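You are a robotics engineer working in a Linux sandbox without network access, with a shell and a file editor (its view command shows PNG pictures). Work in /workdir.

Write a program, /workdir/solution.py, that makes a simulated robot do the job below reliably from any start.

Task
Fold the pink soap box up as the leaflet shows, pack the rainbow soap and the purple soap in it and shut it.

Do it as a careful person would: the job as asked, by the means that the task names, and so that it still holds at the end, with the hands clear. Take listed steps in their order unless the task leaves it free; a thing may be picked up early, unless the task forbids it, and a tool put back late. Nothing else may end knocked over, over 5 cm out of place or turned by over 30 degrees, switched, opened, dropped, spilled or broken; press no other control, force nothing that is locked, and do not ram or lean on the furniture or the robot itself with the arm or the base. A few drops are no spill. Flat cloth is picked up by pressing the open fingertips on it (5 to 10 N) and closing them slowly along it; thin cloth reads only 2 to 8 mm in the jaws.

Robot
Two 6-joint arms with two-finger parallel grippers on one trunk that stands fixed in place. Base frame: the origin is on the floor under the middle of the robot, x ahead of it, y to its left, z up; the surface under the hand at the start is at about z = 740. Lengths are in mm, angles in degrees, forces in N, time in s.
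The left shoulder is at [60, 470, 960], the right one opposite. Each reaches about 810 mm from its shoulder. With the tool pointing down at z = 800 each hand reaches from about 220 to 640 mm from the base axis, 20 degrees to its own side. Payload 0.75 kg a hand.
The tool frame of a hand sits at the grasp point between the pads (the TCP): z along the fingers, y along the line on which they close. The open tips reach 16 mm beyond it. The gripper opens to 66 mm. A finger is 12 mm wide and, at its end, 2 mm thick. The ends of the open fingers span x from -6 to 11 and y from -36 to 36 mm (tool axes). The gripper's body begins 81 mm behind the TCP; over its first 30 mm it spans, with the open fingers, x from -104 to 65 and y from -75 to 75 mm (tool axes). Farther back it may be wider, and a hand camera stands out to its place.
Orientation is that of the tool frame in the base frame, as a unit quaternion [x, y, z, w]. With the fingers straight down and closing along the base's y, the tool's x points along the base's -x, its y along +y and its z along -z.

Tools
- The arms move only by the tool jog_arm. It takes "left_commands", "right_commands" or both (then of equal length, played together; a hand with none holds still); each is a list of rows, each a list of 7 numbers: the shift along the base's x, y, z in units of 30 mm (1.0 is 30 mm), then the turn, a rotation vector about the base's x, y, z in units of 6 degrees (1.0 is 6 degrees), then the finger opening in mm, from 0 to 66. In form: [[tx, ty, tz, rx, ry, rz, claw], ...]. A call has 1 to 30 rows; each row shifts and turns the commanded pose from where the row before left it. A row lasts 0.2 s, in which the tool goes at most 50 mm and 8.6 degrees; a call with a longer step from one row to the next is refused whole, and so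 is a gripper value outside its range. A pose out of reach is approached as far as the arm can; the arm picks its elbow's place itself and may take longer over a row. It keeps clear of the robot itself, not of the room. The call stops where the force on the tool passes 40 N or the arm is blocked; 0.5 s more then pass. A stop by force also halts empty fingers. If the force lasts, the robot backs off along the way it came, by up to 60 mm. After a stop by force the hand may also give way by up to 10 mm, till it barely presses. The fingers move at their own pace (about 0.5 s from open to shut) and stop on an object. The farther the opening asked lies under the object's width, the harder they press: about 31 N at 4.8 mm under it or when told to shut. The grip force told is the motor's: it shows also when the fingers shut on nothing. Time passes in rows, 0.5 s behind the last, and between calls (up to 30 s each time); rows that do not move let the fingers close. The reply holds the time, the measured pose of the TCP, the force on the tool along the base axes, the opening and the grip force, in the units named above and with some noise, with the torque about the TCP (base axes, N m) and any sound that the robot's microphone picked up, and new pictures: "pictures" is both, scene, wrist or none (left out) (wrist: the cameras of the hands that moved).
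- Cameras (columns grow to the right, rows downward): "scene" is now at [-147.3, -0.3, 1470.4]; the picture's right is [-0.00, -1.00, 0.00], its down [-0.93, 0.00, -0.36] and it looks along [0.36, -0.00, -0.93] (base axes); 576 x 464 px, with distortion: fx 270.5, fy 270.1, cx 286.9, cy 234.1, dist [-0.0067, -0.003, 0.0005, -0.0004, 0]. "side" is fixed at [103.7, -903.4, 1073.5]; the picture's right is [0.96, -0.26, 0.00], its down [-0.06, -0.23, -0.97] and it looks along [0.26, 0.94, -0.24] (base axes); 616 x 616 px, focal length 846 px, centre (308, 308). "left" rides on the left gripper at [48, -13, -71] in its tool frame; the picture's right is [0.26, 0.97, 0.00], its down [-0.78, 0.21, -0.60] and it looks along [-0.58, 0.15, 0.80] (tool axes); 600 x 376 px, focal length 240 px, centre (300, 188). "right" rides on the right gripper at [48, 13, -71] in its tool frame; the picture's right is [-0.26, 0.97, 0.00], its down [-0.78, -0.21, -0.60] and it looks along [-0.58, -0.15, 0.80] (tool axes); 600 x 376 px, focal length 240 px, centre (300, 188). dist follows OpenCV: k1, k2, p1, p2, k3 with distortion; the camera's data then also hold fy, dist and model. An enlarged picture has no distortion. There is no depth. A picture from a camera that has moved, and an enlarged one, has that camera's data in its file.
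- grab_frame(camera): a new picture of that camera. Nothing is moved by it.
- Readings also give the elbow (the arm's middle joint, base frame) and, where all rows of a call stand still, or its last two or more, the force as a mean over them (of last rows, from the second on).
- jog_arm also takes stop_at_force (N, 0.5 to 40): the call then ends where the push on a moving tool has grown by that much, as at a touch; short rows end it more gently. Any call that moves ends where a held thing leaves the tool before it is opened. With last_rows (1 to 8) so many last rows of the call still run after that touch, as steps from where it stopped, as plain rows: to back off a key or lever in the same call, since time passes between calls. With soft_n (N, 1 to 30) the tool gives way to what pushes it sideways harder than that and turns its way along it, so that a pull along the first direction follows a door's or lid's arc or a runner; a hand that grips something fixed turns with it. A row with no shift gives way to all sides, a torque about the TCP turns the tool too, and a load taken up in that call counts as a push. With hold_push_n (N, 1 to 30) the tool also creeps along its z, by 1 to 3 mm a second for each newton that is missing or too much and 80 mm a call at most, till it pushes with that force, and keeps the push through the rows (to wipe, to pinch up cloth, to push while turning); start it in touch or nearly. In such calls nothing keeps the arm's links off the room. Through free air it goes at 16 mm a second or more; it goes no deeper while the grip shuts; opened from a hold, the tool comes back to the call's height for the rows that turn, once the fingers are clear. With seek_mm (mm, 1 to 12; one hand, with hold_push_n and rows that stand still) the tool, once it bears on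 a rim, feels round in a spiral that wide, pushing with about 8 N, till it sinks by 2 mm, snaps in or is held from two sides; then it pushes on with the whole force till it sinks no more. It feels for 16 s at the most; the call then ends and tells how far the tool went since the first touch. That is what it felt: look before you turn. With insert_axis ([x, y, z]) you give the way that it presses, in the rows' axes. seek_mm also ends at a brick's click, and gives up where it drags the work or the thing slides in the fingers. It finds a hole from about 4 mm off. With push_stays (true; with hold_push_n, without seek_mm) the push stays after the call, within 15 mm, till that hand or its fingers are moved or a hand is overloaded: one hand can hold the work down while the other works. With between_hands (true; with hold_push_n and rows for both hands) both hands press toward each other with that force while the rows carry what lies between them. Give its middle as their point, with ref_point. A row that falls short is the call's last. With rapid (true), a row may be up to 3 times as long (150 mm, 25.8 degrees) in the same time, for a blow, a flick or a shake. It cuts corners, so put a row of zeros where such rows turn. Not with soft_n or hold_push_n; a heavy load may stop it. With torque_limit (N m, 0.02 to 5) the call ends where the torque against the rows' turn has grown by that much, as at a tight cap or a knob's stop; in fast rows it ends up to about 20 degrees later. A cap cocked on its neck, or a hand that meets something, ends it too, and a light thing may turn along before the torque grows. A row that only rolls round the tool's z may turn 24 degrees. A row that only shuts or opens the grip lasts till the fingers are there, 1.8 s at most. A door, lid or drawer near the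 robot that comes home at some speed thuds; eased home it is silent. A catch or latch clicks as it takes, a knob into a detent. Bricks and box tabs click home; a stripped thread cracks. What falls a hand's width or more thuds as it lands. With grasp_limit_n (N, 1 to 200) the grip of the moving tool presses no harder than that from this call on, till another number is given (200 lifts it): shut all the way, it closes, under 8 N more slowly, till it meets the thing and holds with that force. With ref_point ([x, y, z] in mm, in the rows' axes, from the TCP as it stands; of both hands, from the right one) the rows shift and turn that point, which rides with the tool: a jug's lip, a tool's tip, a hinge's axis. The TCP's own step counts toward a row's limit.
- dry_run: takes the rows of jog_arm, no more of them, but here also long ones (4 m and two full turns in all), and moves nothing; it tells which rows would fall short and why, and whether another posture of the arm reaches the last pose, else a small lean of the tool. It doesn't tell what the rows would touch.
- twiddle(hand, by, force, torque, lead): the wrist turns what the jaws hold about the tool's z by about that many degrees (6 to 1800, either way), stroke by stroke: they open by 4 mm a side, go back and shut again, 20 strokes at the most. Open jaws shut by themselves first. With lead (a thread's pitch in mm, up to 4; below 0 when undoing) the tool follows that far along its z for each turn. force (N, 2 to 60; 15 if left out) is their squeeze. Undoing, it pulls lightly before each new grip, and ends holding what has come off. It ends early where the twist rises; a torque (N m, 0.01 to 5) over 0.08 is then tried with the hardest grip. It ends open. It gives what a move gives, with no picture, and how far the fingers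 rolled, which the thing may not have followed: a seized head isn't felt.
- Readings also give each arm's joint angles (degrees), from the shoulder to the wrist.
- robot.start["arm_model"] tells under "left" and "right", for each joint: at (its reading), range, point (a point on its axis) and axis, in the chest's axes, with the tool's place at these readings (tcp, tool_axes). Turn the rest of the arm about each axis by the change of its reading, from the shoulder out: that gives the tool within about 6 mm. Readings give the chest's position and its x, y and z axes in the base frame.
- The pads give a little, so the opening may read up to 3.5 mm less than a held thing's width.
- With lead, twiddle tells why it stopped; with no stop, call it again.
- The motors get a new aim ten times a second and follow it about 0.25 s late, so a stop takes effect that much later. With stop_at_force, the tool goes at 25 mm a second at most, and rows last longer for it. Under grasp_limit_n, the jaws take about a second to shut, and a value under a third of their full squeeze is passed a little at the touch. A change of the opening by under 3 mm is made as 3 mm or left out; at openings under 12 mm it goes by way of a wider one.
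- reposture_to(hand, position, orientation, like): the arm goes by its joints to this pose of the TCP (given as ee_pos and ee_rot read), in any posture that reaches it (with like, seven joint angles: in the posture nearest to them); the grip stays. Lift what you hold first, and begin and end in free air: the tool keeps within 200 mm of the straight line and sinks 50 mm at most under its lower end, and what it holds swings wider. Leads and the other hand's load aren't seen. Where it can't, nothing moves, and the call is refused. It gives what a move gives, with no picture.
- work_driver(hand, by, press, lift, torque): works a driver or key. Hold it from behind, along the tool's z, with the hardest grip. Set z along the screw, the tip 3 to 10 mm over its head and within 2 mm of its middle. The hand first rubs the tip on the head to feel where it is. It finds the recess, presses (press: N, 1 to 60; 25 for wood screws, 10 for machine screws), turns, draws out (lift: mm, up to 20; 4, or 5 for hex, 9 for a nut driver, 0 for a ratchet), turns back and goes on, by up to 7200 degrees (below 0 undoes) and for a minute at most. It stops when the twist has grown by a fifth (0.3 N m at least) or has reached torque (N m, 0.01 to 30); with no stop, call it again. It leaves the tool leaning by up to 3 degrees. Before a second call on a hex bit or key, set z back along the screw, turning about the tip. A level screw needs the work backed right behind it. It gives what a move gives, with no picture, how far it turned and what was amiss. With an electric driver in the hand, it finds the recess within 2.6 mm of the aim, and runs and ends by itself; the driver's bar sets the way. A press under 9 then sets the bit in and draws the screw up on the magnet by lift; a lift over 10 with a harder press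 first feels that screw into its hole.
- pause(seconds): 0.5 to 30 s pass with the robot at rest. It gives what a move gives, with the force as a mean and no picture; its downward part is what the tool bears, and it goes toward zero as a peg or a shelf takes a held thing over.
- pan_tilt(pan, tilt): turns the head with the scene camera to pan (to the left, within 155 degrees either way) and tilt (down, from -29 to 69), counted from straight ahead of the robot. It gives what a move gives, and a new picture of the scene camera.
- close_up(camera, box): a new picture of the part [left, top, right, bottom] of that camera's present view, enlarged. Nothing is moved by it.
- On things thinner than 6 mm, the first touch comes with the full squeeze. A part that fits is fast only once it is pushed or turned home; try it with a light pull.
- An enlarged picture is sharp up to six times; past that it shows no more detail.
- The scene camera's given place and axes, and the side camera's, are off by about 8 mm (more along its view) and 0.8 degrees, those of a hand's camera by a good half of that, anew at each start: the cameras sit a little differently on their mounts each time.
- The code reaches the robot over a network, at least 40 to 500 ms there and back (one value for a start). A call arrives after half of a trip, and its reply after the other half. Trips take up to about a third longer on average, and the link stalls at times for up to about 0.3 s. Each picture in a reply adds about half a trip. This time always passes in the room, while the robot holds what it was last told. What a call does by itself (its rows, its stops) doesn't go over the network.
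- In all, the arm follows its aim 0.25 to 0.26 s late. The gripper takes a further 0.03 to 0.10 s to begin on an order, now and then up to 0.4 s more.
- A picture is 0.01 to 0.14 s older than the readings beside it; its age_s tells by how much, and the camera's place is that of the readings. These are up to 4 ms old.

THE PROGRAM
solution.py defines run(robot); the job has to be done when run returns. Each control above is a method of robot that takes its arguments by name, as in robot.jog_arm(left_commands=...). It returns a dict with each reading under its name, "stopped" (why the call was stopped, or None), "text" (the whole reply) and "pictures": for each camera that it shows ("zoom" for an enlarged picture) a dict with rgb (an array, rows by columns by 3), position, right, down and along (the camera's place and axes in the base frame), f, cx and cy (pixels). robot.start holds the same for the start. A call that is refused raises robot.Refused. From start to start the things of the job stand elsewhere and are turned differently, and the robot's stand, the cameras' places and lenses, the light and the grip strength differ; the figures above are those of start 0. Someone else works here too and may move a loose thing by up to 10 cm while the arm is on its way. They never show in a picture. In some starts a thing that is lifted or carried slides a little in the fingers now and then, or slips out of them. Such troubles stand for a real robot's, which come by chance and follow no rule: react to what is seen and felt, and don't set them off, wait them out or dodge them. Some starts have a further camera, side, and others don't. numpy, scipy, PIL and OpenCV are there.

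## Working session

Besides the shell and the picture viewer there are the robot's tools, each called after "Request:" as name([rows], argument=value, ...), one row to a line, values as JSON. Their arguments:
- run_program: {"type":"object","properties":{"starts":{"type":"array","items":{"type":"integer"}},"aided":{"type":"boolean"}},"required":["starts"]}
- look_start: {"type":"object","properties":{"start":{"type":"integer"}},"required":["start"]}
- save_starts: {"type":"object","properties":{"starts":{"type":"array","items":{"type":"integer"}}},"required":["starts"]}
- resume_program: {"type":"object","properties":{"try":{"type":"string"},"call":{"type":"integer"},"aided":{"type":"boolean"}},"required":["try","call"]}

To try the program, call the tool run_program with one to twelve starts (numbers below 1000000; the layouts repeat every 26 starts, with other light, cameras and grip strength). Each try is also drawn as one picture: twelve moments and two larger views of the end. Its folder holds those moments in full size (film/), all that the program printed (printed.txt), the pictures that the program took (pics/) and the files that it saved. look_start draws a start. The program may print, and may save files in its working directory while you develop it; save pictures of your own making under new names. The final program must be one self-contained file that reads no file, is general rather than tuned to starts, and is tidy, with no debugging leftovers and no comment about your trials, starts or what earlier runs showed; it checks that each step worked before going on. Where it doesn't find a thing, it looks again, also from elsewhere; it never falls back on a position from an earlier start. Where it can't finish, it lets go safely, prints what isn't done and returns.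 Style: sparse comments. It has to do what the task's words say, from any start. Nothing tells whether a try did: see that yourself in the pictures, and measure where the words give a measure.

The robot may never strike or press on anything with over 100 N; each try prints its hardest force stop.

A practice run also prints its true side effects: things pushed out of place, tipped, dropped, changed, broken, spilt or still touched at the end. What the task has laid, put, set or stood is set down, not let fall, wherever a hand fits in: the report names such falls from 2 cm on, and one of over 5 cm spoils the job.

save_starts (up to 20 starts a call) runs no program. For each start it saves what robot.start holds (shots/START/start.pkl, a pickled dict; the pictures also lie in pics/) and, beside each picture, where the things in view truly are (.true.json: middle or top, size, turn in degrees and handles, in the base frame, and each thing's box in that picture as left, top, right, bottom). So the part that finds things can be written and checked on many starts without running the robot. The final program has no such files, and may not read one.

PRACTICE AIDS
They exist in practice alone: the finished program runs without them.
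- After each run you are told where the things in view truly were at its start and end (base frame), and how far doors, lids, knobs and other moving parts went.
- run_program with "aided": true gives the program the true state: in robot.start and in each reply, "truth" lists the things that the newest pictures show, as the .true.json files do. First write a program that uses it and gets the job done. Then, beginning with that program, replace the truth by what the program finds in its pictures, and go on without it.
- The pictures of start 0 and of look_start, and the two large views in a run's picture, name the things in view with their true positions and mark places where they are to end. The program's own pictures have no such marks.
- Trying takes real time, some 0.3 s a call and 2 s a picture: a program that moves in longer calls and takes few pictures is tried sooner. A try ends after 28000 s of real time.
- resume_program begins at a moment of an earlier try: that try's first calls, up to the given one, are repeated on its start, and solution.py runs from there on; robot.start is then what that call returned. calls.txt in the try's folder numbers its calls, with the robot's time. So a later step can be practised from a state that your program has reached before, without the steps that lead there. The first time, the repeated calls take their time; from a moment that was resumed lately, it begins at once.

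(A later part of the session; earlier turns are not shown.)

View /workdir/dev/m.png

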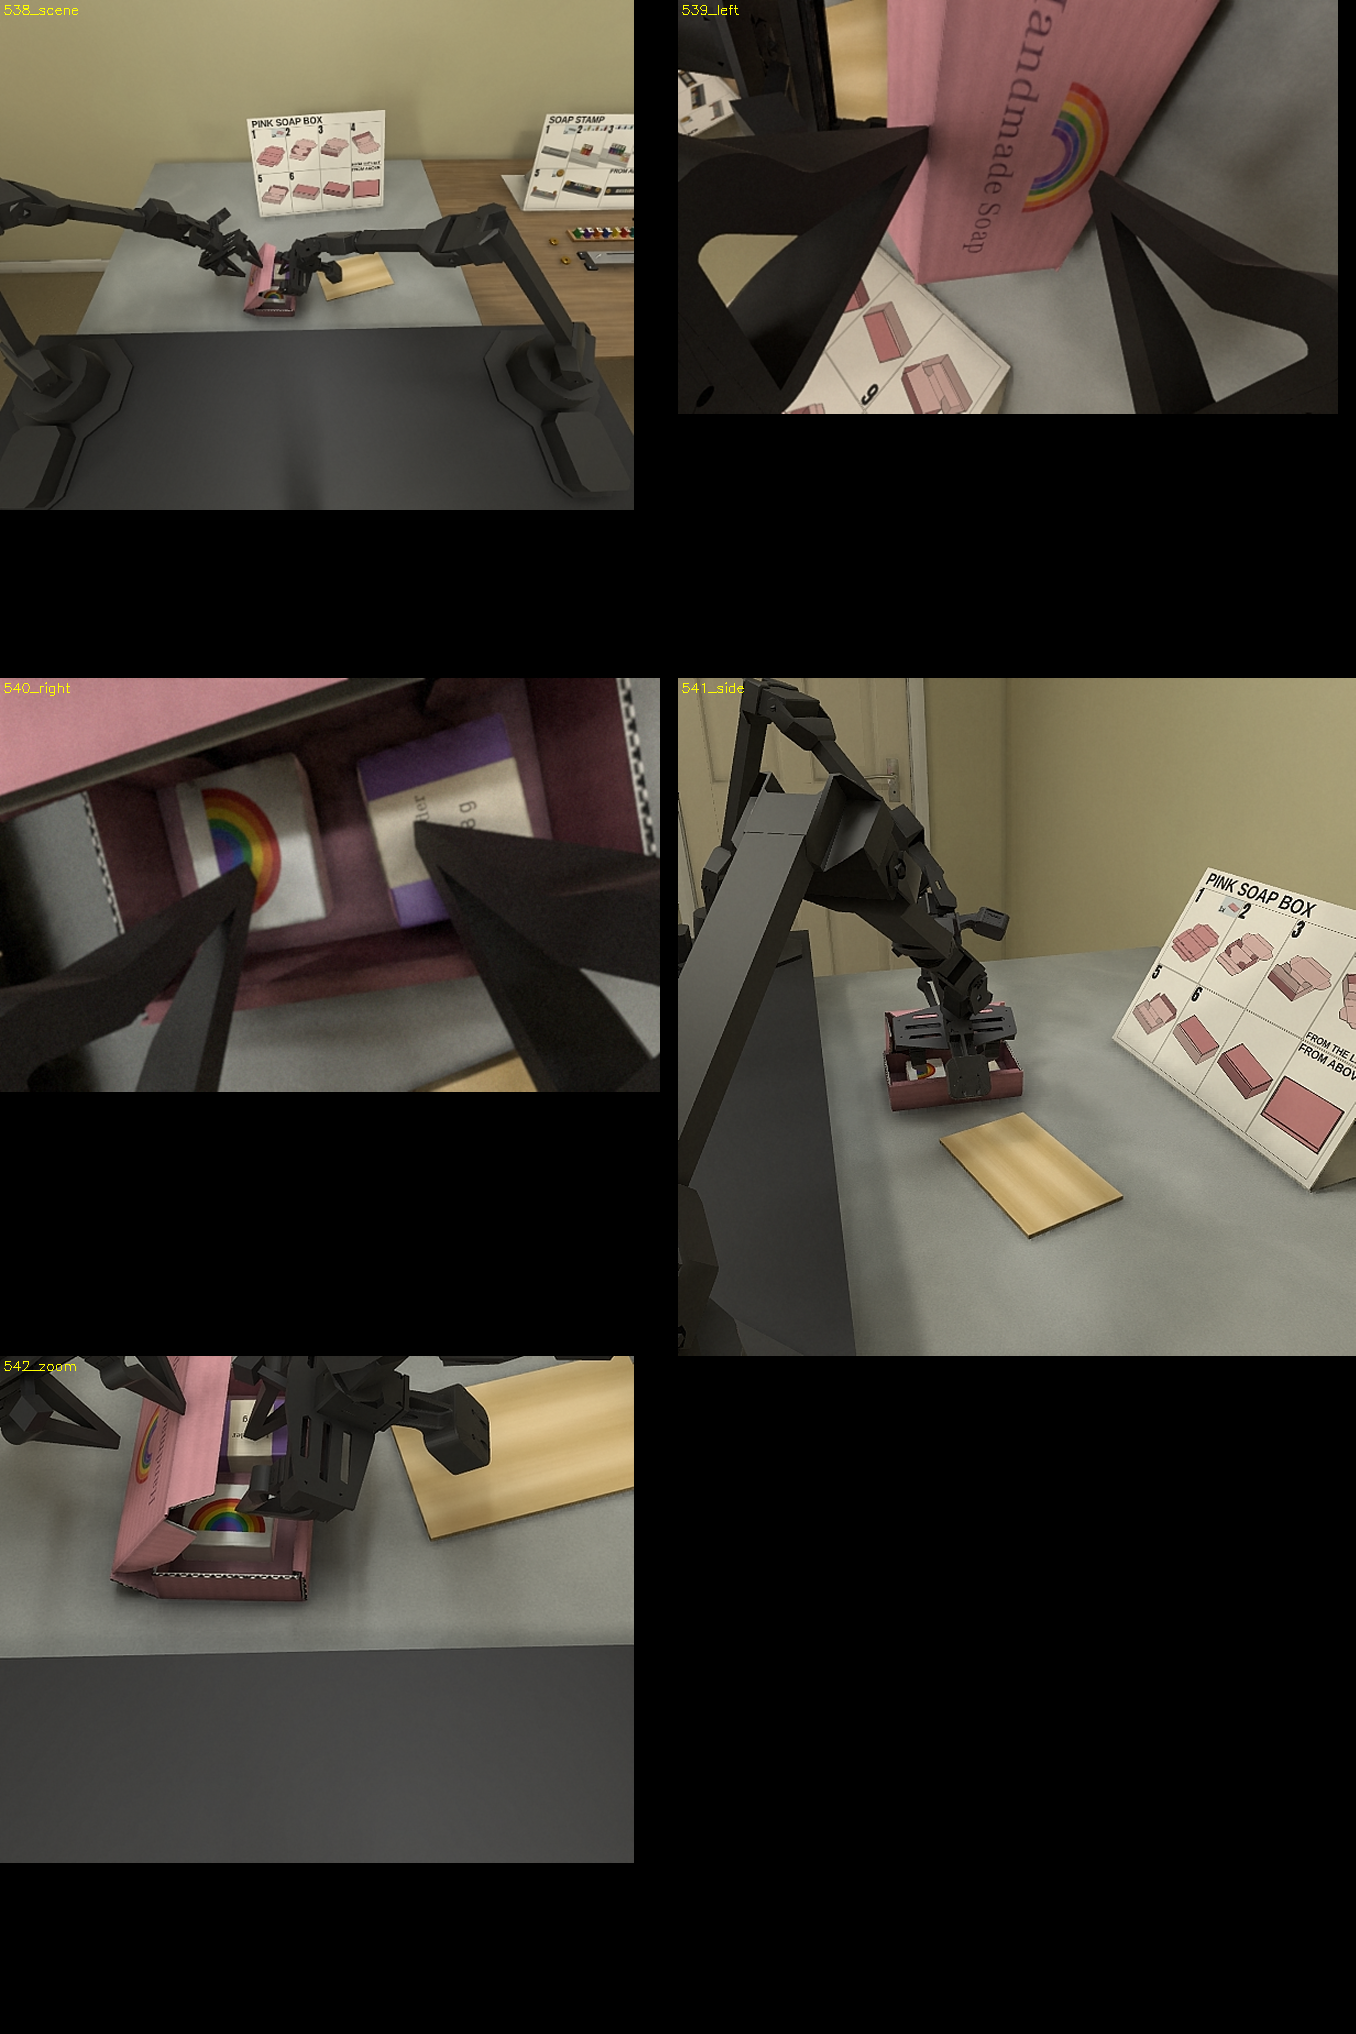

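```bash
cd /workdir; ls -la --time-style=full-iso runs/105_start382 | head; cat dev/build.py dev/full.py dev/lib.py dev/ed.py; sed -n 1,75p src/b_card.py
```

```text
total 1136
drwxr-xr-x   4 agent agent    4096 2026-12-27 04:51:04.123634363 +0000 .
drwxr-xr-x 254 agent agent   12288 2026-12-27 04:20:52.723715710 +0000 ..
-rw-r--r--   1 agent agent    9949 1970-01-01 00:00:00.000000000 +0000 calls.txt
drwxr-xr-x   2 agent agent    4096 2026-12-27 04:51:04.111634363 +0000 film
-rw-r--r--   1 agent agent 1102434 1970-01-01 00:00:00.000000000 +0000 film.png
drwxr-xr-x   2 agent agent    4096 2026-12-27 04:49:11.087460149 +0000 pics
-rw-r--r--   1 agent agent   12787 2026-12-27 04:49:09.451639512 +0000 printed.txt
-rw-r--r--   1 agent agent     478 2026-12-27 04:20:52.729829200 +0000 solution.py
import sys,glob,base64,pickle,os,zlib
src=''.join(open(f).read() for f in sorted(glob.glob('/workdir/src/*.py')))
cks=[open(f,'rb').read() for f in sys.argv[2:]]
open('/workdir/solution.py','w').write(src+open('/workdir/dev/harness.py').read()+open(sys.argv[1]).read()+f'\nRESUME={[base64.b64encode(ck) for ck in cks]!r}\n')
compile(open('/workdir/solution.py').read(),'s','exec')
for f,ck in zip(sys.argv[2:],cks): print(f,'resume call',pickle.loads(zlib.decompress(ck))[0])
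def experiment(job):
    try:
        job.work()
    finally:
        for arm in job.rig.arms: job.rig.park(arm)
        TRUTH("final", "left")
import glob,pickle,json,time,sys
exec(''.join(open(f).read() for f in sorted(glob.glob('/workdir/src/*.py'))))
np.set_printoptions(precision=1,suppress=True,linewidth=200)
def fmt(a):
    if isinstance(a,(float,np.floating)):return f'{a:.2f}' if abs(a)<1 else f'{a:.1f}'
    if isinstance(a,(list,tuple)):return '['+' '.join(map(fmt,a))+']'
    if isinstance(a,dict):return '{'+' '.join(f'{k}:{fmt(v)}' for k,v in a.items())+'}'
    return str(a)
QUIET=False
def LOG(*a):
    if not QUIET:print(' '.join(map(fmt,a)))
def TRUTH(*a):pass
def load(f):
    d=json.load(open(f[:-4]+'.json'));d['rgb']=cv2.imread(f)[...,::-1].copy();return d
def truth(s):
    T={}
    for f in glob.glob(f'/workdir/shots/{s}/pics/*.true.json'):
        d=json.load(open(f))
        for x in (d['things'] if isinstance(d,dict) else d): T[x['name']]=x
    return T
class FakeRobot:
    def __init__(s,n=9):s.start=pickle.load(open(f'/workdir/shots/{n}/start.pkl','rb'))
def balanced(pic):
    return View(pic,View(pic).grey_at([(x, y, TABLE) for x in range(260, 560, 10) for y in range(-300, 560, 10)]))
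def restore(f):
    import zlib
    h=open('/workdir/dev/harness.py').read();exec(h[h.index('def enc'):h.index('def CHECK')],globals())
    n,arms,state,cams,room,grey,seen=pickle.loads(zlib.decompress(open(f,'rb').read()))
    job=Job(FakeRobot());job.rig.room,job.rig.grey=dec(room),grey;job.__dict__.update(dec(state))
    for a,d in zip(job.rig.arms,arms):a.__dict__.update(dec(d))
    return job
_P={}
def kept(run,n):
    h=open('/workdir/dev/harness.py').read();exec(h[h.index('def enc'):h.index('def CHECK')],globals())
    pose,box,angles,grey,*more=pickle.load(open(f'/workdir/runs/{run}/o{n:04d}.pkl','rb'))
    if run not in _P:_P[run]={f:cv2.resize(cv2.imread(f),(60,38),interpolation=3).astype(float) for f in glob.glob(f'/workdir/runs/{run}/pics/*t.png')}
    o=cv2.resize(cv2.imread(f'/workdir/runs/{run}/o{n:04d}.jpg'),(60,38),interpolation=3)
    f=min(_P[run],key=lambda f:np.abs(_P[run][f]-o).mean())
    v=View(load(f),grey[f[:-4].split('_')[-1]]);v.pose=dec(pose);v.more=[dec(m) for m in more[:2]];nm=f[:-4].split('_')[-1]
    if len(more)>2: p,R,w=more[2][nm];hand=Pose(p,R)
    else:
        s=-1 if nm=='left' else 1;R=np.array([[0.26*-s,.97,0],[-.78,.21*-s,-.6],[-.58,.15*-s,.8]]).T
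        hand,w=v.pose*Pose([48,13*s,-71],Rotation.from_matrix(R).as_matrix()).inv()*Pose(TIP),32
    v.hide_fingers(hand,w)
    return v,dec(box),angles
A,B,C,D,E,F=['/workdir/src/'+n+'.py' for n in ('a_core','b_card','c_vision','d_calib','e_plan','f_job')]
def sub(path, old, new, count=1):
    s=open(path).read()
    assert old in s, (path, old[:80])
    open(path,'w').write(s.replace(old,new,count))
def between(path, a, b, new):
    s=open(path).read()
    i=s.index(a);j=s.index(b,i+1) if b else len(s)
    open(path,'w').write(s[:i]+new+s[j:])


# The blank in its own frame: x along the box, y toward the lid, origin under the middle of the floor.
CARD = 2.9
SOAP = vec(64, 50, 24)


def mirrored(*half):
    return list(half) + [(-x, y) for x, y in half[::-1]]


def traced(corners, spacing=4):
    return np.concatenate([np.linspace(a, b, int(np.linalg.norm(b - a) / spacing) + 2)[:-1]
                           for a, b in zip(corners, np.roll(corners, -1, 0))])


class Panel:
    def __init__(self, parent, crease, outward, corners):
        self.parent, self.crease, self.out = parent, vec(*crease, CARD / 2), vec(*outward, 0)
        self.axis = cross(self.out, UP)
        self.corners = np.c_[corners, np.zeros(len(corners))]
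        self.length = ((self.corners - self.crease) @ self.out).max()
        self.rim = traced(self.corners, 8)


def cut_blank():
    panels = {
        "floor": Panel(None, (0, 0), (0, 1), mirrored((86.5, 51.5), (86.5, -51.5))),
        "front wall": Panel("floor", (0, -51.5), (0, -1), mirrored((87, -51.5), (87, -88))),
        "wall top": Panel("front wall", (0, -88), (0, -1), mirrored((84, -88), (84, -94.5))),
        "inner wall": Panel("wall top", (0, -94.5), (0, -1), mirrored(
            (83.5, -94.5), (81.1, -127.8), (65.1, -127.8), (63.3, -130.4), (31.9, -130.4), (30.2, -127.8))),
        "back wall": Panel("floor", (0, 51.5), (0, 1), mirrored((86.5, 87.6), (86.5, 51.5))),
        "lid": Panel("back wall", (0, 87.6), (0, 1), mirrored((82.5, 180.5), (82.5, 87.6))),
        "lid flap": Panel("lid", (0, 180.5), (0, 1), mirrored((65.8, 208.1), (77.3, 180.5)))}
    for hand, s in (("left", -1), ("right", 1)):
        panels[f"{hand} side"] = Panel("floor", (86.5 * s, 0), (s, 0), vec(s, 1) * [
            (86.5, 48.2), (122.7, 48.2), (122.7, -48.2), (86.5, -48.2)])
        panels[f"{hand} lid wing"] = Panel("lid", (82.3 * s, 140), (s, 0), vec(s, 1) * [
            (82.3, 173.5), (110.4, 163.1), (110.4, 124.6), (103.2, 110.4), (95.3, 100), (82.3, 93.6)])
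        for end, t in (("front", -1), ("back", 1)):
            panels[f"{hand} {end} ear"] = Panel(f"{hand} side", (105 * s, 48.2 * t), (0, t), vec(s, t) * [
                (90.1, 48.2), (90.1, 92.6), (111, 92.6), (120.9, 73), (120.9, 48.2)])
    return panels


PANELS = cut_blank()


@lru_cache
def surfaces(name):
    """A panel's surfaces as outline, normal and kind."""
    corners = PANELS[name].corners
    joined = [panel for other, panel in PANELS.items() if panel.parent and name in (other, panel.parent)]
    found = [(corners, -UP, "pink"), (corners + CARD * UP, UP, "pink")]
    for a, b in zip(corners, np.roll(corners, -1, 0)):
        normal, strip = cross(unit(b - a), UP), np.array([a, b, b + CARD * UP, a + CARD * UP])
        bent = any(np.abs((strip - panel.crease) @ panel.out).max() < 1 for panel in joined)
        found.append((strip, normal * np.sign(normal @ (a - corners.mean(0))), "pink" if bent else "cut"))
    if name == "floor":
        slot = np.c_[mirrored((18.2, -46), (18.2, -41.8)), np.full(4, CARD + 0.05)]
        found += [(slot + (x, 0, 0), UP, "slot") for x in (-47.5, 47.5)]
    return [(traced(outline), normal, kind) for outline, normal, kind in found]


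def hangs_on(name, crease):
    return name is not None and (name == crease or hangs_on(PANELS[name].parent, crease))


def panel_frames(pose, angles):
    """For each panel, the pose that takes its place in the flat blank to where it is now."""
    frames = {"floor": pose}
    for name, panel in PANELS.items():
        if panel.parent:
            frames[name] = frames[panel.parent] * ORIGIN.swung(panel.crease, panel.axis, angles.get(name, 0))
```

```bash
cd /workdir && grep -n "class Crease" -A48 src/*.py | cut -d- -f3- ; sed -n 420,520p src/a_core.py; ls runs/103_start351; for d in runs/103_start*; do echo $d; grep -A1 " lid \[\| lid (\|^lid" $d/log.txt | cut -c1-260 | head -4; done
```

```text
src/b_card.py:83:class Crease:
    """Where to put one finger's end to fold a panel up from a flat one. Places are (outward, up) from the crease."""

    def __init__(self, box, name, roll, opening, along=0, lean=12, length=None):
        panel = PANELS[name]
        self.out, self.lean, self.opening = box.R @ panel.out, lean, opening
        self.origin = box((panel.crease + along * np.abs(panel.axis)) * (1, 1, 0))
        self.length = length or panel.length
        self.R = aim(heading_of(-self.out), lean, roll)
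        self.finger = vec(0, np.sign(self.R[:, 1] @ self.out) * opening / 2, 0)

    def vector(self, u, z):
        return u * self.out + z * UP

    def leaning(self, lean):
        return turn(cross(UP, self.out), lean - self.lean) @ self.R

    def pose(self, u, z, lean=None):
        return placed(self.origin + self.vector(u, z), self.R if lean is None else self.leaning(lean), self.finger)

    def straddle(self, outer, inner):
        """The hand's pose and opening that put its two finger ends at two places."""
        du, dz = np.subtract(outer, inner)
        middle = self.origin + self.vector(*np.add(outer, inner) / 2)
        return Pose(middle, self.leaning(heading_of((du, -dz)))), float(np.hypot(du, dz))

    def place(self, arm):
        d = arm.pose(self.finger) - self.origin
        return vec(d @ self.out, d[2])

    def touching(self, angle, z):
        """How far out the finger's end is, at height z, when the finger bears on the panel's outside."""
        half, s, c = CARD / 2, sind(angle), cosd(angle)
        below_edge = half + self.length * s - half * c - z
        on_edge = self.length * c + half * s - below_edge * np.tan(np.radians(self.lean + 4.5))
        return max(on_edge, ((z - half) * c + half) / s)
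        other = self.other(arm)
        tree = cKDTree(other.pose(hand_points(round(other.width))))
        hand, options = hand_points(round(max(arm.width, claw or 0)), 30), []
        for x, y, z in ((0, 0, 0), (0, 0, 50), (0, 70, 30), (-50, 70, 80), (0, 150, 60), (-100, 120, 140)):
            with suppress(Failed):
                route = arm.route(pose, vec(x, y * arm.sign, z))
                points = np.array([arm.fk(q)[0](hand + TIP) for q in arm.trace(route, 35)])
                gaps = tree.query(points, distance_upper_bound=40)[0].min(1)
                if self.room:
                    gaps = np.minimum(gaps, self.room.clearance(points).min(1))
                options.append((gaps.min(), route))
                if gaps.min() >= min(30, gaps[0] - 2, gaps[-1] - 2):
                    break
        if len(options) > 1: LOG("detour", arm.name, [o[0] for o in options])  #DEV
        if not options:
            raise Failed(f"the {arm.name} hand finds no way to {pose.p.round()}")
        _, route = max(options, key=first)
        self.move(arm, *route, *then, speed=speed, claw=claw, free=True)

    def park(self, arm):
        if np.linalg.norm(arm.target.p - arm.rest.p) > 30:
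            self.travel(arm, arm.rest, speed=45)

    def move_together(self, arms, stations, speed, load=None):
        """The hands pass stations in step; each station has a pose for each hand."""
        rows = {arm: [] for arm in arms}
        for poses in stations:
            for arm, pose in zip(arms, poses):
                rows[arm] += arm.rows([pose], speed, 0, load)
            self.pad(rows)
        self.send(rows)

    def servo(self, arm, pose, limit=10, claw=None, tolerance=1.5, tries=3):
        """Goes to a pose against a load that isn't known. Gives the distance that is left."""
        for _ in range(tries):
            arm.absorb(limit)
            with suppress(Slipped):
                self.move(arm, pose, speed=5, claw=claw)
            miss = np.linalg.norm(arm.pose.p - pose.p)
            if miss < tolerance:
                break
        return miss

    def urge(self, arm, direction, tolerance=2):
        """Pushes harder while the hand is short of its aim in a direction. Gives how short it stays."""
        short = lambda: (arm.target.p - arm.pose.p) @ direction
        for _ in range(3):
            if short() > tolerance and np.linalg.norm(arm.force) < 24:
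                self.send({arm: arm.stay(3, load=arm.load + np.clip(short(), 2, 6) * direction)})
        return short()

    def press(self, arm, pose):
        self.send({arm: arm.rows([pose], 4) + arm.stay(3, load=-14 * UP)})
        self.bear_down(arm)

    def bear_down(self, arm):
        """Presses more or less till the force reads as it should."""
        for _ in range(3):
            missing = HOLD_READING - np.linalg.norm(arm.force)
            LOG("press", arm.name, arm.load, arm.force)  #DEV
            if -2 < missing < 3:
                break
            self.send({arm: arm.stay(2, load=(*arm.load[:2], np.clip(arm.load[2] - 0.65 * missing, -37, -5)))})

    def grab(self, arm):
        return View(self.robot.grab_frame(camera=arm.name)["pictures"][arm.name], self.grey.get(arm.name))

    def look(self, arm):
        """A picture from the hand's camera, placed by the calibrated arm."""
        view = self.grab(arm)
        view.pose = arm.camera(arm.mount(view))
        view.hide_fingers(arm.pose, arm.width)
        return view

    def overview(self):
        for arm in self.arms:
            self.park(arm)
        wide = View(self.robot.pan_tilt(pan=0, tilt=53)["pictures"]["scene"])
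        uv = wide.project([(x, y, TABLE) for x in (215, 720) for y in (-430, 480)])
        picture = self.robot.close_up(camera="scene", box=np.r_[uv.min(0), uv.max(0)].tolist())["pictures"]["zoom"]
        table = [(x, y, TABLE) for x in range(260, 560, 10) for y in range(-300, 560, 10)]
        view = View(picture, View(picture).grey_at(table))
        view.hide_platform()
        return view
calls.txt
ck_curled.pkl
ck_front_wall.pkl
ck_left_lid_wing.pkl
ck_left_side.pkl
ck_lid_flap.pkl
ck_packed.pkl
ck_ready.pkl
ck_right_lid_wing.pkl
ck_right_side.pkl
ck_rolled.pkl
ck_soaps_and_lid.pkl
film
film.png
log.txt
o0047.jpg
o0047.pkl
o0057.jpg
o0057.pkl
o0067.jpg
o0067.pkl
o0069.jpg
o0069.pkl
o0073.jpg
o0073.pkl
o0097.jpg
o0097.pkl
o0104.jpg
o0104.pkl
o0112.jpg
o0112.pkl
o0126.jpg
o0126.pkl
o0137.jpg
o0137.pkl
o0142.jpg
o0142.pkl
o0145.jpg
o0145.pkl
o0148.jpg
o0148.pkl
o0153.jpg
o0153.pkl
o0173.jpg
o0173.pkl
o0180.jpg
o0180.pkl
o0182.jpg
o0182.pkl
o0190.jpg
o0190.pkl
o0202.jpg
o0202.pkl
o0206.jpg
o0206.pkl
o0208.jpg
o0208.pkl
o0210.jpg
o0210.pkl
o0215.jpg
o0215.pkl
o0256.jpg
o0256.pkl
o0278.jpg
o0278.pkl
o0288.jpg
o0288.pkl
o0344.jpg
o0344.pkl
o0348.jpg
o0348.pkl
o0350.jpg
o0350.pkl
o0352.jpg
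o0352.pkl
o0357.jpg
o0357.pkl
o0377.jpg
o0377.pkl
o0384.jpg
o0384.pkl
o0390.jpg
o0390.pkl
o0395.jpg
o0395.pkl
o0397.jpg
o0397.pkl
o0399.jpg
o0399.pkl
o0404.jpg
o0404.pkl
o0424.jpg
o0424.pkl
o0431.jpg
o0431.pkl
o0436.jpg
o0436.pkl
o0440.jpg
o0440.pkl
o0442.jpg
o0442.pkl
o0444.jpg
o0444.pkl
o0449.jpg
o0449.pkl
o0483.jpg
o0483.pkl
o0488.jpg
o0488.pkl
o0492.jpg
o0492.pkl
o0495.jpg
o0495.pkl
o0502.jpg
o0502.pkl
o0508.jpg
o0508.pkl
o0521.jpg
o0521.pkl
o0528.jpg
o0528.pkl
o0535.jpg
o0535.pkl
o0536.jpg
o0536.pkl
pics
printed.txt
solution.py
runs/103_start338
#539 do soaps and lid [403.1  -1.3   5.8] 0.20 right [[[[27 180] 90] None] [90 None] [-90 None]]
#542 locate right [[84 1.00] [83 1.00]] [-0.2  4.2] {}  |  err [-4.1  6.9  0.5]
--
#576 lid [89 18 30 38] [-1.7 -1.8  0.4] 63.5 |  {LID:30.8 BW:80.9 LBE:88.5} at [414.  -3.   5.   0.]
runs/103_start340
#527 do soaps and lid [383.   41.2  -4. ] 0.20 right [[[[27 180] 90] None] [90 None] [-90 None]]
#530 locate right [[92 1.00] [87 1.00]] [-2.9 -2.2] {}  |  err [-1.9  3.   0. ]
--
#566 lid [89 18 30 38] [-2.4 -1.8 -0.1] 63.5 |  {LID:25.9 BW:85.0 LBE:89.0}
runs/103_start341
#495 do soaps and lid [380.6  38.3  -0.9] 0.18 right [[[[27 180] 90] None] [90 None] [-90 None]]
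#498 locate right [[104 0.99] [103 1.00]] [-3.  -0.6] {}  |  err [1.5 1.7 0.3]
--
#533 lid [89 18 30 38] [-2.2 -1.8  0.1] 63.7 |  {LID:33.1 BW:78.3 LBE:88.2}
runs/103_start342
#516 do soaps and lid [360.8  59.3  -4.8] 0.21 right [[[[27 0] 90] None] [90 None] [-90 None]]
#519 locate right [[87 0.99] [89 0.99]] [-0.6 -3.2] {}  |  err [-2.8 -3.9  0.2]
--
#553 lid [89 18 30 38] [-1.8 -1.8 -0.8] 64.3 |  {LID:21.2 BW:88.6 LBE:89.3}
runs/103_start343
runs/103_start346
#474 do soaps and lid [399.4  35.7  -5.4] 0.29 right [[[[27 180] 90] None] [90 None] [-90 None]]
#476 locate right [[90 0.99] [87 1.00]] [-1.1  1.6] {}  |  err [-2.8 -3.8  0.5]
--
#510 lid [89 18 30 38] [-1.  -2.1 -1.6] 64.2 |  {LID:18.3 BW:90.7}
runs/103_start348
#507 do soaps and lid [383.3  42.   -4.2] 0.20 right [[[[27 180] 90] None] [90 None] [-90 None]]
#510 locate right [[79 1.00] [77 1.00]] [-0.5 -3.4] {}  |  err [-2.2  0.6  0.2]
--
#544 lid [89 18 30 38] [-1.7 -1.4  0.3] 64.2 |  {LID:25.1 BW:84.3}
runs/103_start349
#446 do soaps and lid [377.   39.8  -6.8] 0.26 right [[[[27 0] 90] None] [90 None] [-90 None]]
#448 locate right [[75 1.00] [83 1.00]] [ 0.  -0.9] {}  |  err [ 3.   1.  -0.5]
--
#486 lid [89 18 30 38] [-1.6 -2.6 -1.5] 64.1 |  {LID:22.4 BW:87.7}
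runs/103_start351
#492 do soaps and lid [360.3  62.4  -6.3] 0.22 right [[[[27 0] 90] None] [90 None] [-90 None]]
#495 locate right [[86 1.00] [88 1.00]] [-0.3 -2.5] {}  |  err [3.  2.9 1.1]
--
#519 do soaps and lid [353.1  63.2  -6.9] 0.25 right [[[[27 0] 90] None] [90 None] [-90 None]]
runs/103_start353
#537 do soaps and lid [399.4  -1.8   4.8] 0.18 right [[[[27 180] 90] None] [90 None] [-90 None]]
#540 locate right [[87 1.00] [90 1.00]] [-2.2  0.2] {}  |  err [ 1.2 -2.6 -0.2]
--
#574 lid [89 18 30 38] [-6.  -2.8  1.9] 64.0 |  {LID:35.6 BW:77.1 LBE:88.0}
runs/103_start357
#495 do soaps and lid [399.4  21.5  -2.9] 0.22 right [[[[27 180] 90] None] [90 None] [-90 None]]
#497 locate right [[81 0.99] [74 0.99]] [ 3.6 -1.7] {}  |  err [ 7.9 -1.1  0. ]
--
#531 lid [89 18 30 38] [-2.9 -2.1 -1.1] 64.0 |  {LID:30.8 BW:81.4}
runs/103_start363
#479 do soaps and lid [379.4  19.2  -0.1] 0.17 right [[[[27 0] 90] None] [90 None] [-90 None]]
#482 locate right [[83 1.00] [83 1.00]] [-1.1  0.2] {}  |  err [-0.7 -1.5  0.3]
--
#516 lid [89 18 30 38] [-1.9 -1.7  0.3] 64.4 |  {LID:29.9 BW:80.5} at [381.  20.   0.   0.]
```

```bash
cd /workdir && cat src/d_calib.py; sed -n 221,268p src/f_job.py; cat dev/harness.py; grep -h " lid \[89 18" runs/*/log.txt | cut -c1-110 | tail -60
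```

```text
def viewpoint(arm, point, R):
    """A pose from which the hand's camera sees the point clear of the fingers, or None."""
    p = point - R @ (vec(45, 0, -87) + 230 * unit((-0.35, 0, 1)))
    p = np.clip(p, (270, -np.inf, TABLE + 90), (450, np.inf, np.inf))
    p = p + np.outer(np.arange(0, 250, 10), (0, arm.sign, 0))
    q = arm.postures(p, np.tile(R, (len(p), 1, 1)))[0]
    usable = (q[:, 2] > 28) & (q[:, 2] < 150) & (q[:, 4] > 18) & (q[:, 4] < 120) & (np.abs(q[:, 5]) < 160)
    return Pose(p[usable.argmax()], R) if usable.any() else None


def calibrate(rig, blank):
    """Fits joint zeros and camera mounts of both arms to pictures of the blank. Gives the blank's pose."""
    shots, fingers = [], []
    table = [(x, y, TABLE) for x in range(260, 540, 10) for y in range(-100, 450, 10)]
    for arm in rig.arms:
        s, views, arm.cal = arm.sign, [], Arm.CAL_MEAN.copy()
        for heading, lean, roll in ((50, 5, 0), (90, 35, 0), (90, 40, 80), (100, 20, 30), (10, 30, 0),
                                    (10, 35, -70), (50, 40, -80), (60, 10, 50)):
            pose = viewpoint(arm, blank((0, 20, 0)), aim(-s * heading, lean, -s * roll))
            if pose is None:
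                continue
            rig.travel(arm, pose, claw=66)
            if rig.grey.get(arm.name) is None:
                rig.grey[arm.name] = rig.grab(arm).grey_at(table)
            view = rig.grab(arm)
            views.append(view)
            found, _, count, information = fit_box(view, blank, {}, vec(20, 20, 10, 4, 4, 5),
                                                   reaches=(45, 30, 20, 12, 8, 5, 3, 3))
            LOG("shot", arm.name, count, found.p - blank.p, view.grey_at(table))  #DEV
            if count > 70:
                spread = np.linalg.inv(information + 1e-4 * np.eye(6)) * 0.4 ** 2
                spread += np.diag(np.r_[[0.7] * 3, np.radians([0.15] * 3)] ** 2)
                shots.append((arm, arm.q, arm.side, arm.mount(view), view.pose.inv() * found,
                              np.linalg.cholesky(np.linalg.inv(spread)).T))
        if sum(shot[0] is arm for shot in shots) < 3:
            raise Failed(f"the {arm.name} camera doesn't see the blank well")
        ground = np.percentile([view.light for view in views], 80, axis=0)
        fingers.append((view, arm.mount(view), finger_corners(view, ground, arm.mount(view))))
        rig.park(arm)
    corners = TIP + [[x, y, 0] for y in (-33, 33) for x in (5, -5)]

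    def unpack(x):
        cals = [Arm.CAL_MEAN + Arm.CAL_SD * part for part in np.split(x[3:], 2)]
        return flat_pose(blank.p[0] + x[0], blank.p[1] + x[1], blank.yaw + x[2] / 3), dict(zip(rig.arms, cals))

    def errors(x):
        pose, cals = unpack(x)
        parts = [weight @ pose.to(arm.camera(mount, q, side, cals[arm]) * seen)
                 for arm, q, side, mount, seen, weight in shots]
        for cal, (view, mount, seen) in zip(cals.values(), fingers):
            camera = mount.step(np.r_[cal[14:17], np.radians(cal[17:])])
            parts.append((view.pixels(camera.inv()(corners)) - seen).ravel() / 0.5)
        return np.concatenate(parts + [x[3:]])

    fit = least_squares(errors, np.zeros(3 + 2 * len(Arm.CAL_SD)), loss="soft_l1", f_scale=2.5)
    pose, cals = unpack(fit.x)
    for arm in rig.arms:
        arm.cal = cals[arm]
    LOG("calib", len(shots), fit.cost, pose.p, pose.yaw, [a.cal for a in rig.arms], fit.fun[6 * len(shots):][:16])  #DEV
    return pose
    def pry(self, arm, crease, push, radius, angle):
        """Lifts a flat panel by friction on its cut edge and keeps it up until the crease has taken a set."""
        rig, holder, length, low = self.rig, self.rig.other(arm), crease.length, 2 * sind(crease.lean)
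        height, holding_down = radius * sind(angle), holder.load
        rig.move(arm, crease.pose(length + 6, 9), speed=12, claw=crease.opening, free=True)
        rig.move(arm, crease.pose(length + 5, low), speed=3, load=-9 * UP)
        LOG("table", crease.place(arm) - (length, 0), arm.force)  #DEV
        rig.move(arm, crease.pose(length, low), speed=1.5, load=crease.vector(-5, -8))
        for share in (0.5, 0.8, 1):
            rig.send({arm: arm.stay(2, load=crease.vector(-share * push, -7)),
                      holder: holder.stay(2, load=crease.vector(0.5 * share * push, holder.load[2]))})
            rig.bear_down(holder)
        LOG("pressed", crease.place(arm) - (length, 0), arm.force); TRUTH("", arm.name)  #DEV
        for z in np.arange(0.25, 2.3, 0.15) * height:
            a = np.degrees(np.arcsin(min(z, crease.place(arm)[1] + 5, height) / radius))
            force = crease.vector(-push * cosd(a) - 3 * sind(a), 3 * cosd(a) - push * sind(a))
            rig.move(arm, crease.pose(length - radius * (1 - cosd(a)), low + z), load=force)
            MORE(crease.place(arm) - (length, 0), round(crease.out @ arm.force))  #DEV
            if crease.place(arm)[1] > 0.92 * height:
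                break
        self.robot.pause(seconds=2)
        LOG("pried", crease.place(arm) - (length, 0), height); TRUTH("", arm.name)  #DEV
        rows = arm.rows([crease.pose(length + 2, 0.6 * height)], 3, load=NO_FORCE)
        rows += arm.rows([crease.pose(length + 9, 8)], 6)
        rig.send({arm: rows, holder: holder.stay(3, load=0.8 * holding_down)})
        rig.bear_down(holder)

    def overfold(self, arm, crease, angle, seconds, force=4):
        """Gets under a panel that stands a little open, and folds it far over for a while."""
        rig, length, radius = self.rig, crease.length, 0.67 * crease.length
        rig.move(arm, crease.pose(length + 8, 8), speed=12, claw=crease.opening)
        rig.move(arm, crease.pose(length + 4, 0), speed=6, load=-2 * UP)
        rows = []
        for a in np.r_[12:min(angle, 90):7, 90:angle:8, angle]:
            if a < 90:
                z = np.clip(length * sind(a) - 5 - 0.1 * a, 0, radius)
            else:
                z = CARD / 2 * (1 - cosd(a)) + radius * sind(a)
            load = force * crease.vector(-sind(max(a, 90)), cosd(max(a, 90)))
            rows += arm.rows([crease.pose(crease.touching(a, z), z)], 6, load=load)
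        rig.send({arm: rows})
        if angle < 90:
            LOG("swing", crease.place(arm) - (crease.touching(a, z), z)); TRUTH("", arm.name)  #DEV
            rig.urge(arm, -crease.out, 1.5)
        self.robot.pause(seconds=seconds)
        LOG("over", crease.place(arm) - (crease.touching(a, z), z)); TRUTH("", arm.name)  #DEV

    def fold_part(self, name, opening, spots):


import pickle, base64, traceback, time
np.set_printoptions(precision=1, suppress=True, linewidth=200)
VERBOSE, STRICT, SEEN, CAMS, PX = True, False, {}, {}, None
class Proxy:
    def __init__(s, robot, n):
        s._r, s.n, s.start, s.Refused, s.truth, s.t, s.aided = robot, n, robot.start, robot.Refused, {}, 0, 'truth' in robot.start
        s.note(robot.start)
    def note(s, r):
        t = r.get('truth'); t = t['things'] if isinstance(t, dict) else t
        s.t = r.get('t', s.t)
        if t and r.get('pictures'): s.truth = {x['name'].replace('pink soap box ', ''): x for x in t}
    def __getattr__(s, name):
        def call(**k):
            s.n += 1
            r = getattr(s._r, name)(**k); s.note(r); s.last = r
            if name == 'jog_arm':
                L = [l[:200] for l in r['text'].split('\n') if not l.startswith(('left','right','t:','chest','head'))]
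                if any(w in l for l in L for w in ('short', 'itself', 'reach', 'clear', 'heard')): LOG('TEXT', L[:3])
            return r
        return call
def fmt(a):
    if isinstance(a, (float, np.floating)): return f'{a:.2f}' if 0 < abs(a) < 1 else f'{a:.1f}' if abs(a) < 100 else f'{a:.0f}'
    if isinstance(a, (list, tuple)): return '[' + ' '.join(map(fmt, a)) + ']'
    if isinstance(a, dict): return '{' + ' '.join(f'{k}:{fmt(v)}' for k, v in a.items()) + '}'
    return str(a)
def LOG(*a):
    with open('log.txt', 'a') as f: f.write(f'#{PX.n} ' + ' '.join(map(fmt, a)) + '\n')
def MORE(*a):
    with open('log.txt', 'rb+') as f: f.seek(-1, 2); f.write((' | ' + ' '.join(map(fmt, a)) + '\n').encode())
def short(n): return ''.join(w[0] for w in n.split()).upper() if n not in ('lid',) else 'LID'
def TRUTH(tag='', cam=None, box=None):
    if not PX.aided or (cam and not VERBOSE): return
    if cam: PX.grab_frame(camera=cam)
    T = PX.truth; b = T.get('pink soap box')
    new = {n: x['now'] for n, x in T.items() if abs(x.get('now', 0) - SEEN.get(n, 0)) > 0.9}
    SEEN.update(new); out = [{short(n): v for n, v in new.items()}] if new else []
    if b:
        now = vec(*b['centre'][:2], b['yaw'], b['tilt'])
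        if box: out += ['err', vec(*(box.p[:2] - now[:2]), wrap(box.yaw - now[2]))]
        if np.abs(now - SEEN.get(0, 0)).max() > 1.5: out += ['at', now]; SEEN[0] = now
    (LOG if tag else MORE)(tag, *out)
def SOAPLOG(name, pose):
    t = PX.truth.get(name)
    if PX.aided and t and pose: MORE('err', pose.p - vec(*t['centre'][:2], t['centre'][2] + 12), (pose.yaw - t['yaw'] + 45) % 90 - 45)
def KEEP(view, box, angles):
    im = np.ascontiguousarray(view.rgb[..., ::-1]); to = view.pose.inv()
    for name, face in faces(view, panel_frames(box, angles)).items():
        rim = (to * face)(PANELS[name].rim); rim = rim[rim[:, 2] > 15]
        if len(rim) > 2: cv2.polylines(im, [np.round(view.pixels(rim) * 16).astype(np.int32)], True, (0, 255, 0), 1, cv2.LINE_AA, 4)
    cv2.imwrite(f'o{PX.n:04d}.jpg', im)
    pickle.dump((enc(view.pose), enc(box), angles, JOB.rig.grey, enc(JOB.box), JOB.angles, {a.name: (a.pose.p, a.pose.R, a.width) for a in JOB.rig.arms}), open(f'o{PX.n:04d}.pkl', 'wb'))
class Quit(Exception): pass
def GIVE_UP():
    if STRICT: raise Quit
def ZOOM(cam, P, half):
    c = CAMS[cam]; v = View(c); u = v.project(np.array(P, float)); r = v.f * half / v.pose.inv()(P)[2]
    H, W = c['rgb'].shape[:2]; a = H / W; u = np.clip(u, [r, r * a], [W - r, H - r * a])
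    return PX.close_up(camera=cam, box=[float(u[0] - r), float(u[1] - r * a), float(u[0] + r), float(u[1] + r * a)])
def enc(o):
    if isinstance(o, Pose): return ('Pose', o.p, o.R)
    if isinstance(o, Room): return ('Room', {k: v.astype(np.float16) for k, v in o.__dict__.items()})
    if isinstance(o, dict): return {k: enc(v) for k, v in o.items()}
    if isinstance(o, list): return [enc(v) for v in o]
    if type(o) is tuple: return ('Tuple', [enc(v) for v in o])
    return o
def dec(o):
    if isinstance(o, tuple) and o[0] == 'Pose': return Pose(o[1], o[2])
    if isinstance(o, tuple) and o[0] == 'Tuple': return tuple(dec(v) for v in o[1])
    if isinstance(o, tuple) and o[0] == 'Room':
        r = Room.__new__(Room); r.__dict__.update({k: v.astype(float) for k, v in o[1].items()}); return r
    if isinstance(o, dict): return {k: dec(v) for k, v in o.items()}
    if isinstance(o, list): return [dec(v) for v in o]
    return o
def CHECK(name, job):
    import zlib
    rig = job.rig
    cams = {k: {**v, 'rgb': v['rgb'].shape} for k, v in CAMS.items()}
    state = (PX.n, [enc(a.__dict__) for a in rig.arms], enc({k: v for k, v in job.__dict__.items() if k not in ('rig', 'robot', 'planner')}), cams, enc(rig.room), rig.grey, {**SEEN, 't': PX.t})
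    open(f'ck_{name}.pkl', 'wb').write(zlib.compress(pickle.dumps(state)))
    LOG('==', name, 't', PX.t, 'real', round(time.time() - T0))
def run(robot):
    global PX, JOB, T0
    import zlib
    T0 = time.time()
    if RESUME:
        far = lambda ck: sum(np.abs(np.radians(robot.start[a['name'] + '_joint angles'])[Arm.JOINTS] - a['q']).sum() for a in ck[1])
        n, arms, state, cams, room, grey, seen = min((pickle.loads(zlib.decompress(base64.b64decode(r))) for r in RESUME), key=lambda ck: far(ck) + abs(ck[-1].get('t', robot.start['t']) - robot.start['t']))
        PX = Proxy(robot, n); rig = Rig.__new__(Rig); rig.robot, rig.room, rig.grey = PX, dec(room), grey; SEEN.update(seen)
        rig.left, rig.right = rig.arms = [Arm.__new__(Arm), Arm.__new__(Arm)]
        for a, d in zip(rig.arms, arms): a.__dict__.update(dec(d))
        CAMS.update({k: {**v, 'rgb': np.zeros(v['rgb'], np.uint8)} for k, v in cams.items()})
        job = Job.__new__(Job); job.robot, job.rig, job.planner = PX, rig, Planner(rig); job.states, job.in_hand = [{}], None; job.__dict__.update(dec(state))
    else:
        PX = Proxy(robot, 0); job = Job(PX); CAMS.update({k: v for k, v in robot.start['pictures'].items() if k in ('side', 'scene')})
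    JOB = job
    try:
        experiment(job)
    except Quit:
        print('QUIT', job.done)
    except Exception:
        LOG(traceback.format_exc()[-900:]); print('EXC', job.done)
    LOG('end t', PX.t, 'real', round(time.time() - T0))
def ang(n, cam='left'):
    if cam: PX.grab_frame(camera=cam)
    return PX.truth.get(n, {}).get('now', -99)
#483 lid [89 18 30 38] [-2.3 -3.3 -0.5] 63.8 |  {LID:27.8 BW:84.4}
#474 lid [89 18 30 38] [-3.3 -4.   0.3] 64.1 |  {LID:27.9 BW:81.1 LBE:88.5 RBE:88.5}
#474 lid [89 18 30 38] [-4.8 -3.3  0.3] 63.5 |  {LID:30.0 BW:85.3 RBE:88.9 LBE:89.0} at [379.  41.  -4.   0.]
#474 lid [89 18 30 38] [-4.7 -3.9 -0.3] 64.4 |  {LID:27.6 BW:87.1 RBE:89.1 LBE:89.2} at [379.  40.  -3.   0.]
#474 lid [89 18 30 38] [-4.5 -2.8 -1.9] 63.8 |  {LID:28.8 BW:80.3 LBE:88.4 RBE:88.4}
#540 lid [89 18 30 38] [-1.  -1.8 -0.9] 63.8 |  {LID:31.3 BW:81.1 RBE:88.6} at [410.  -9.   4.   0.]
#537 lid [89 18 30 38] [-3.4 -2.3  1.1] 63.7 |  {LID:34.0 BW:77.1} at [389.  26.   1.   0.]
#515 lid [89 18 30 38] [-2.  -2.6 -1.1] 63.9 |  {LID:34.3 BW:79.1 LBE:88.3}
#498 lid [89 18 30 38] [-6.6 -0.4 -1. ] 63.6 |  {LID:30.9 BW:80.2 LBE:88.4}
#487 lid [89 18 30 38] [-4.4 -3.1 -0.2] 64.0 |  {LID:33.4 BW:80.5} at [399.  27.  -4.   0.]
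#507 lid [89 18 30 38] [-5.  -1.6 -1.7] 63.6 |  {LID:31.3 BW:79.9 LBE:88.4} at [388.  13.  -1.   0.]
#580 lid [89 18 30 38] [ 0.2 -3.  -0.3] 63.8 |  {LID:33.9 BW:80.1}
#510 lid [89 18 30 38] [-3.4 -1.2  0.6] 64.3 |  {LID:23.6 BW:85.0 LBE:88.9}
#498 lid [89 18 30 38] [-3.2 -2.2  0.1] 63.6 |  {LID:40.6 BW:73.6}
#480 lid [89 18 30 38] [-3.2 -3.2 -0. ] 63.8 |  {LID:21.3 BW:88.5}
#498 lid [89 18 30 38] [-1.2 -2.6 -1.1] 63.6 |  {LID:23.2 BW:87.7}
#550 lid [89 18 30 38] [-3.3 -0.2 -1.6] 64.2 |  {LID:27.6 BW:83.0 RBE:88.7}
#507 lid [89 18 30 38] [-3.  -3.4 -0. ] 63.7 |  {LID:28.2 BW:83.2}
#523 lid [89 18 30 38] [-3.5 -3.6 -2.1] 63.7 |  {LID:22.5 BW:88.0}
#519 lid [89 18 30 38] [-1.5 -2.2 -1. ] 64.3 |  {LID:17.7 BW:89.9}
#501 lid [89 18 30 38] [-1.9 -1.7 -0.7] 64.0 |  {LID:28.6 BW:82.8}
#551 lid [89 18 30 38] [-4.3 -2.8 -0.6] 63.7 |  {LID:18.7 BW:88.6 RBE:89.3}
#522 lid [89 18 30 38] [-4.2 -2.8 -0.6] 64.2 |  {LID:31.5 BW:81.4}
#535 lid [89 18 30 38] [-1.8 -3.2 -1.7] 63.8 |  {LID:30.5 BW:81.0}
#528 lid [89 18 30 38] [-2.3 -0.8  0.3] 64.2 |  {LID:27.1 BW:82.2} at [382.  24.   0.   0.]
#528 lid [89 18 30 38] [-4.  -3.3 -0.6] 63.7 |  {LID:34.2 BW:79.5 LBE:88.4}
#517 lid [89 18 30 38] [-1.  -2.6  1.4] 64.4 |  {LID:34.2 BW:79.8}
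#524 lid [89 18 30 38] [-2.2 -0.5 -3.1] 64.2 |  {LID:26.4 BW:84.5}
#637 lid [89 18 30 38] [-2.9 -2.9 -2.5] 63.4 |  {LID:25.8 BW:85.0}
#541 lid [89 18 30 38] [-3.6 -1.  -0.3] 64.3 |  {LID:31.3 BW:79.4}
#523 lid [89 18 30 38] [-2.2 -0.7 -1.3] 63.7 |  {LID:29.7 BW:81.4}
#523 lid [89 18 30 38] [-2.8 -2.6  1.2] 63.6 |  {LID:35.1 BW:77.9} at [380.  39.  -4.   0.]
#561 lid [89 18 30 38] [-4.1 -2.4  0. ] 64.1 |  {LID:19.4 BW:89.8 LBE:89.4}
#524 lid [89 18 30 38] [-4.1 -2.1 -1.5] 64.3 |  {LID:21.5 BW:88.9}
#582 lid [89 18 30 38] [-2.5 -1.4  0.9] 64.5 |  {LID:32.9 BW:78.7}
#520 lid [89 18 30 38] [-2.9 -1.  -1. ] 64.3 |  {LID:31.0 BW:80.0} at [404.   3.   4.   0.]
#565 lid [89 18 30 38] [-1.6 -1.1 -1.9] 64.2 |  {LID:33.6 BW:78.8}
#532 lid [89 18 30 38] [-1.8 -2.  -0.8] 64.0 |  {LID:18.2 BW:90.3}
#578 lid [89 18 30 38] [-2.  -1.7 -2.2] 63.8 |  {LID:34.0 BW:79.0}
#553 lid [89 18 30 38] [-0.9 -2.7  0.7] 64.2 |  {LID:22.7 BW:86.4 LBE:89.1}
#561 lid [89 18 30 38] [-2.4 -3.3 -1.2] 64.2 |  {LID:32.8 BW:79.9 LBE:88.5}
#584 lid [89 18 30 38] [-3.1 -3.1  1.5] 63.7 |  {LID:38.4 BW:77.8}
#556 lid [89 18 30 38] [-2.  -2.  -2.8] 64.2 |  {LID:34.7 BW:77.9} at [336. 112.  -4.   0.]
#591 lid [89 18 30 38] [-4.9 -1.8 -2.2] 64.2 |  {LID:23.7 BW:85.8 LBE:89.0}
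#526 lid [89 18 30 38] [-2.3 -2.7 -0.6] 63.5 |  {LID:27.2 BW:83.9}
#521 lid [89 18 30 38] [-1.5 -2.  -0.2] 64.0 |  {LID:19.5 BW:87.8}
#523 lid [89 18 30 38] [-1.  -3.3  1.3] 63.6 |  {LID:25.9 BW:84.4} at [377.  19.   2.   0.]
#607 lid [89 18 30 38] [-2.  -2.3 -0.6] 63.4 |  {LID:25.5 BW:85.9}
#576 lid [89 18 30 38] [-1.7 -1.8  0.4] 63.5 |  {LID:30.8 BW:80.9 LBE:88.5} at [414.  -3.   5.   0.]
#566 lid [89 18 30 38] [-2.4 -1.8 -0.1] 63.5 |  {LID:25.9 BW:85.0 LBE:89.0}
#533 lid [89 18 30 38] [-2.2 -1.8  0.1] 63.7 |  {LID:33.1 BW:78.3 LBE:88.2}
#553 lid [89 18 30 38] [-1.8 -1.8 -0.8] 64.3 |  {LID:21.2 BW:88.6 LBE:89.3}
#510 lid [89 18 30 38] [-1.  -2.1 -1.6] 64.2 |  {LID:18.3 BW:90.7}
#544 lid [89 18 30 38] [-1.7 -1.4  0.3] 64.2 |  {LID:25.1 BW:84.3}
#486 lid [89 18 30 38] [-1.6 -2.6 -1.5] 64.1 |  {LID:22.4 BW:87.7}
#542 lid [89 18 30 38] [-0.   0.   1.5] 64.4 |  {LID:32.1 BW:79.6}
#574 lid [89 18 30 38] [-6.  -2.8  1.9] 64.0 |  {LID:35.6 BW:77.1 LBE:88.0}
#531 lid [89 18 30 38] [-2.9 -2.1 -1.1] 64.0 |  {LID:30.8 BW:81.4}
#516 lid [89 18 30 38] [-1.9 -1.7  0.3] 64.4 |  {LID:29.9 BW:80.5} at [381.  20.   0.   0.]
```

Request:
save_starts(starts=[382])

```text
shots/382: start.pkl, pics/000_scene.true.json, pics/000_right.true.json, pics/000_left.true.json, pics/000_side.true.json
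```

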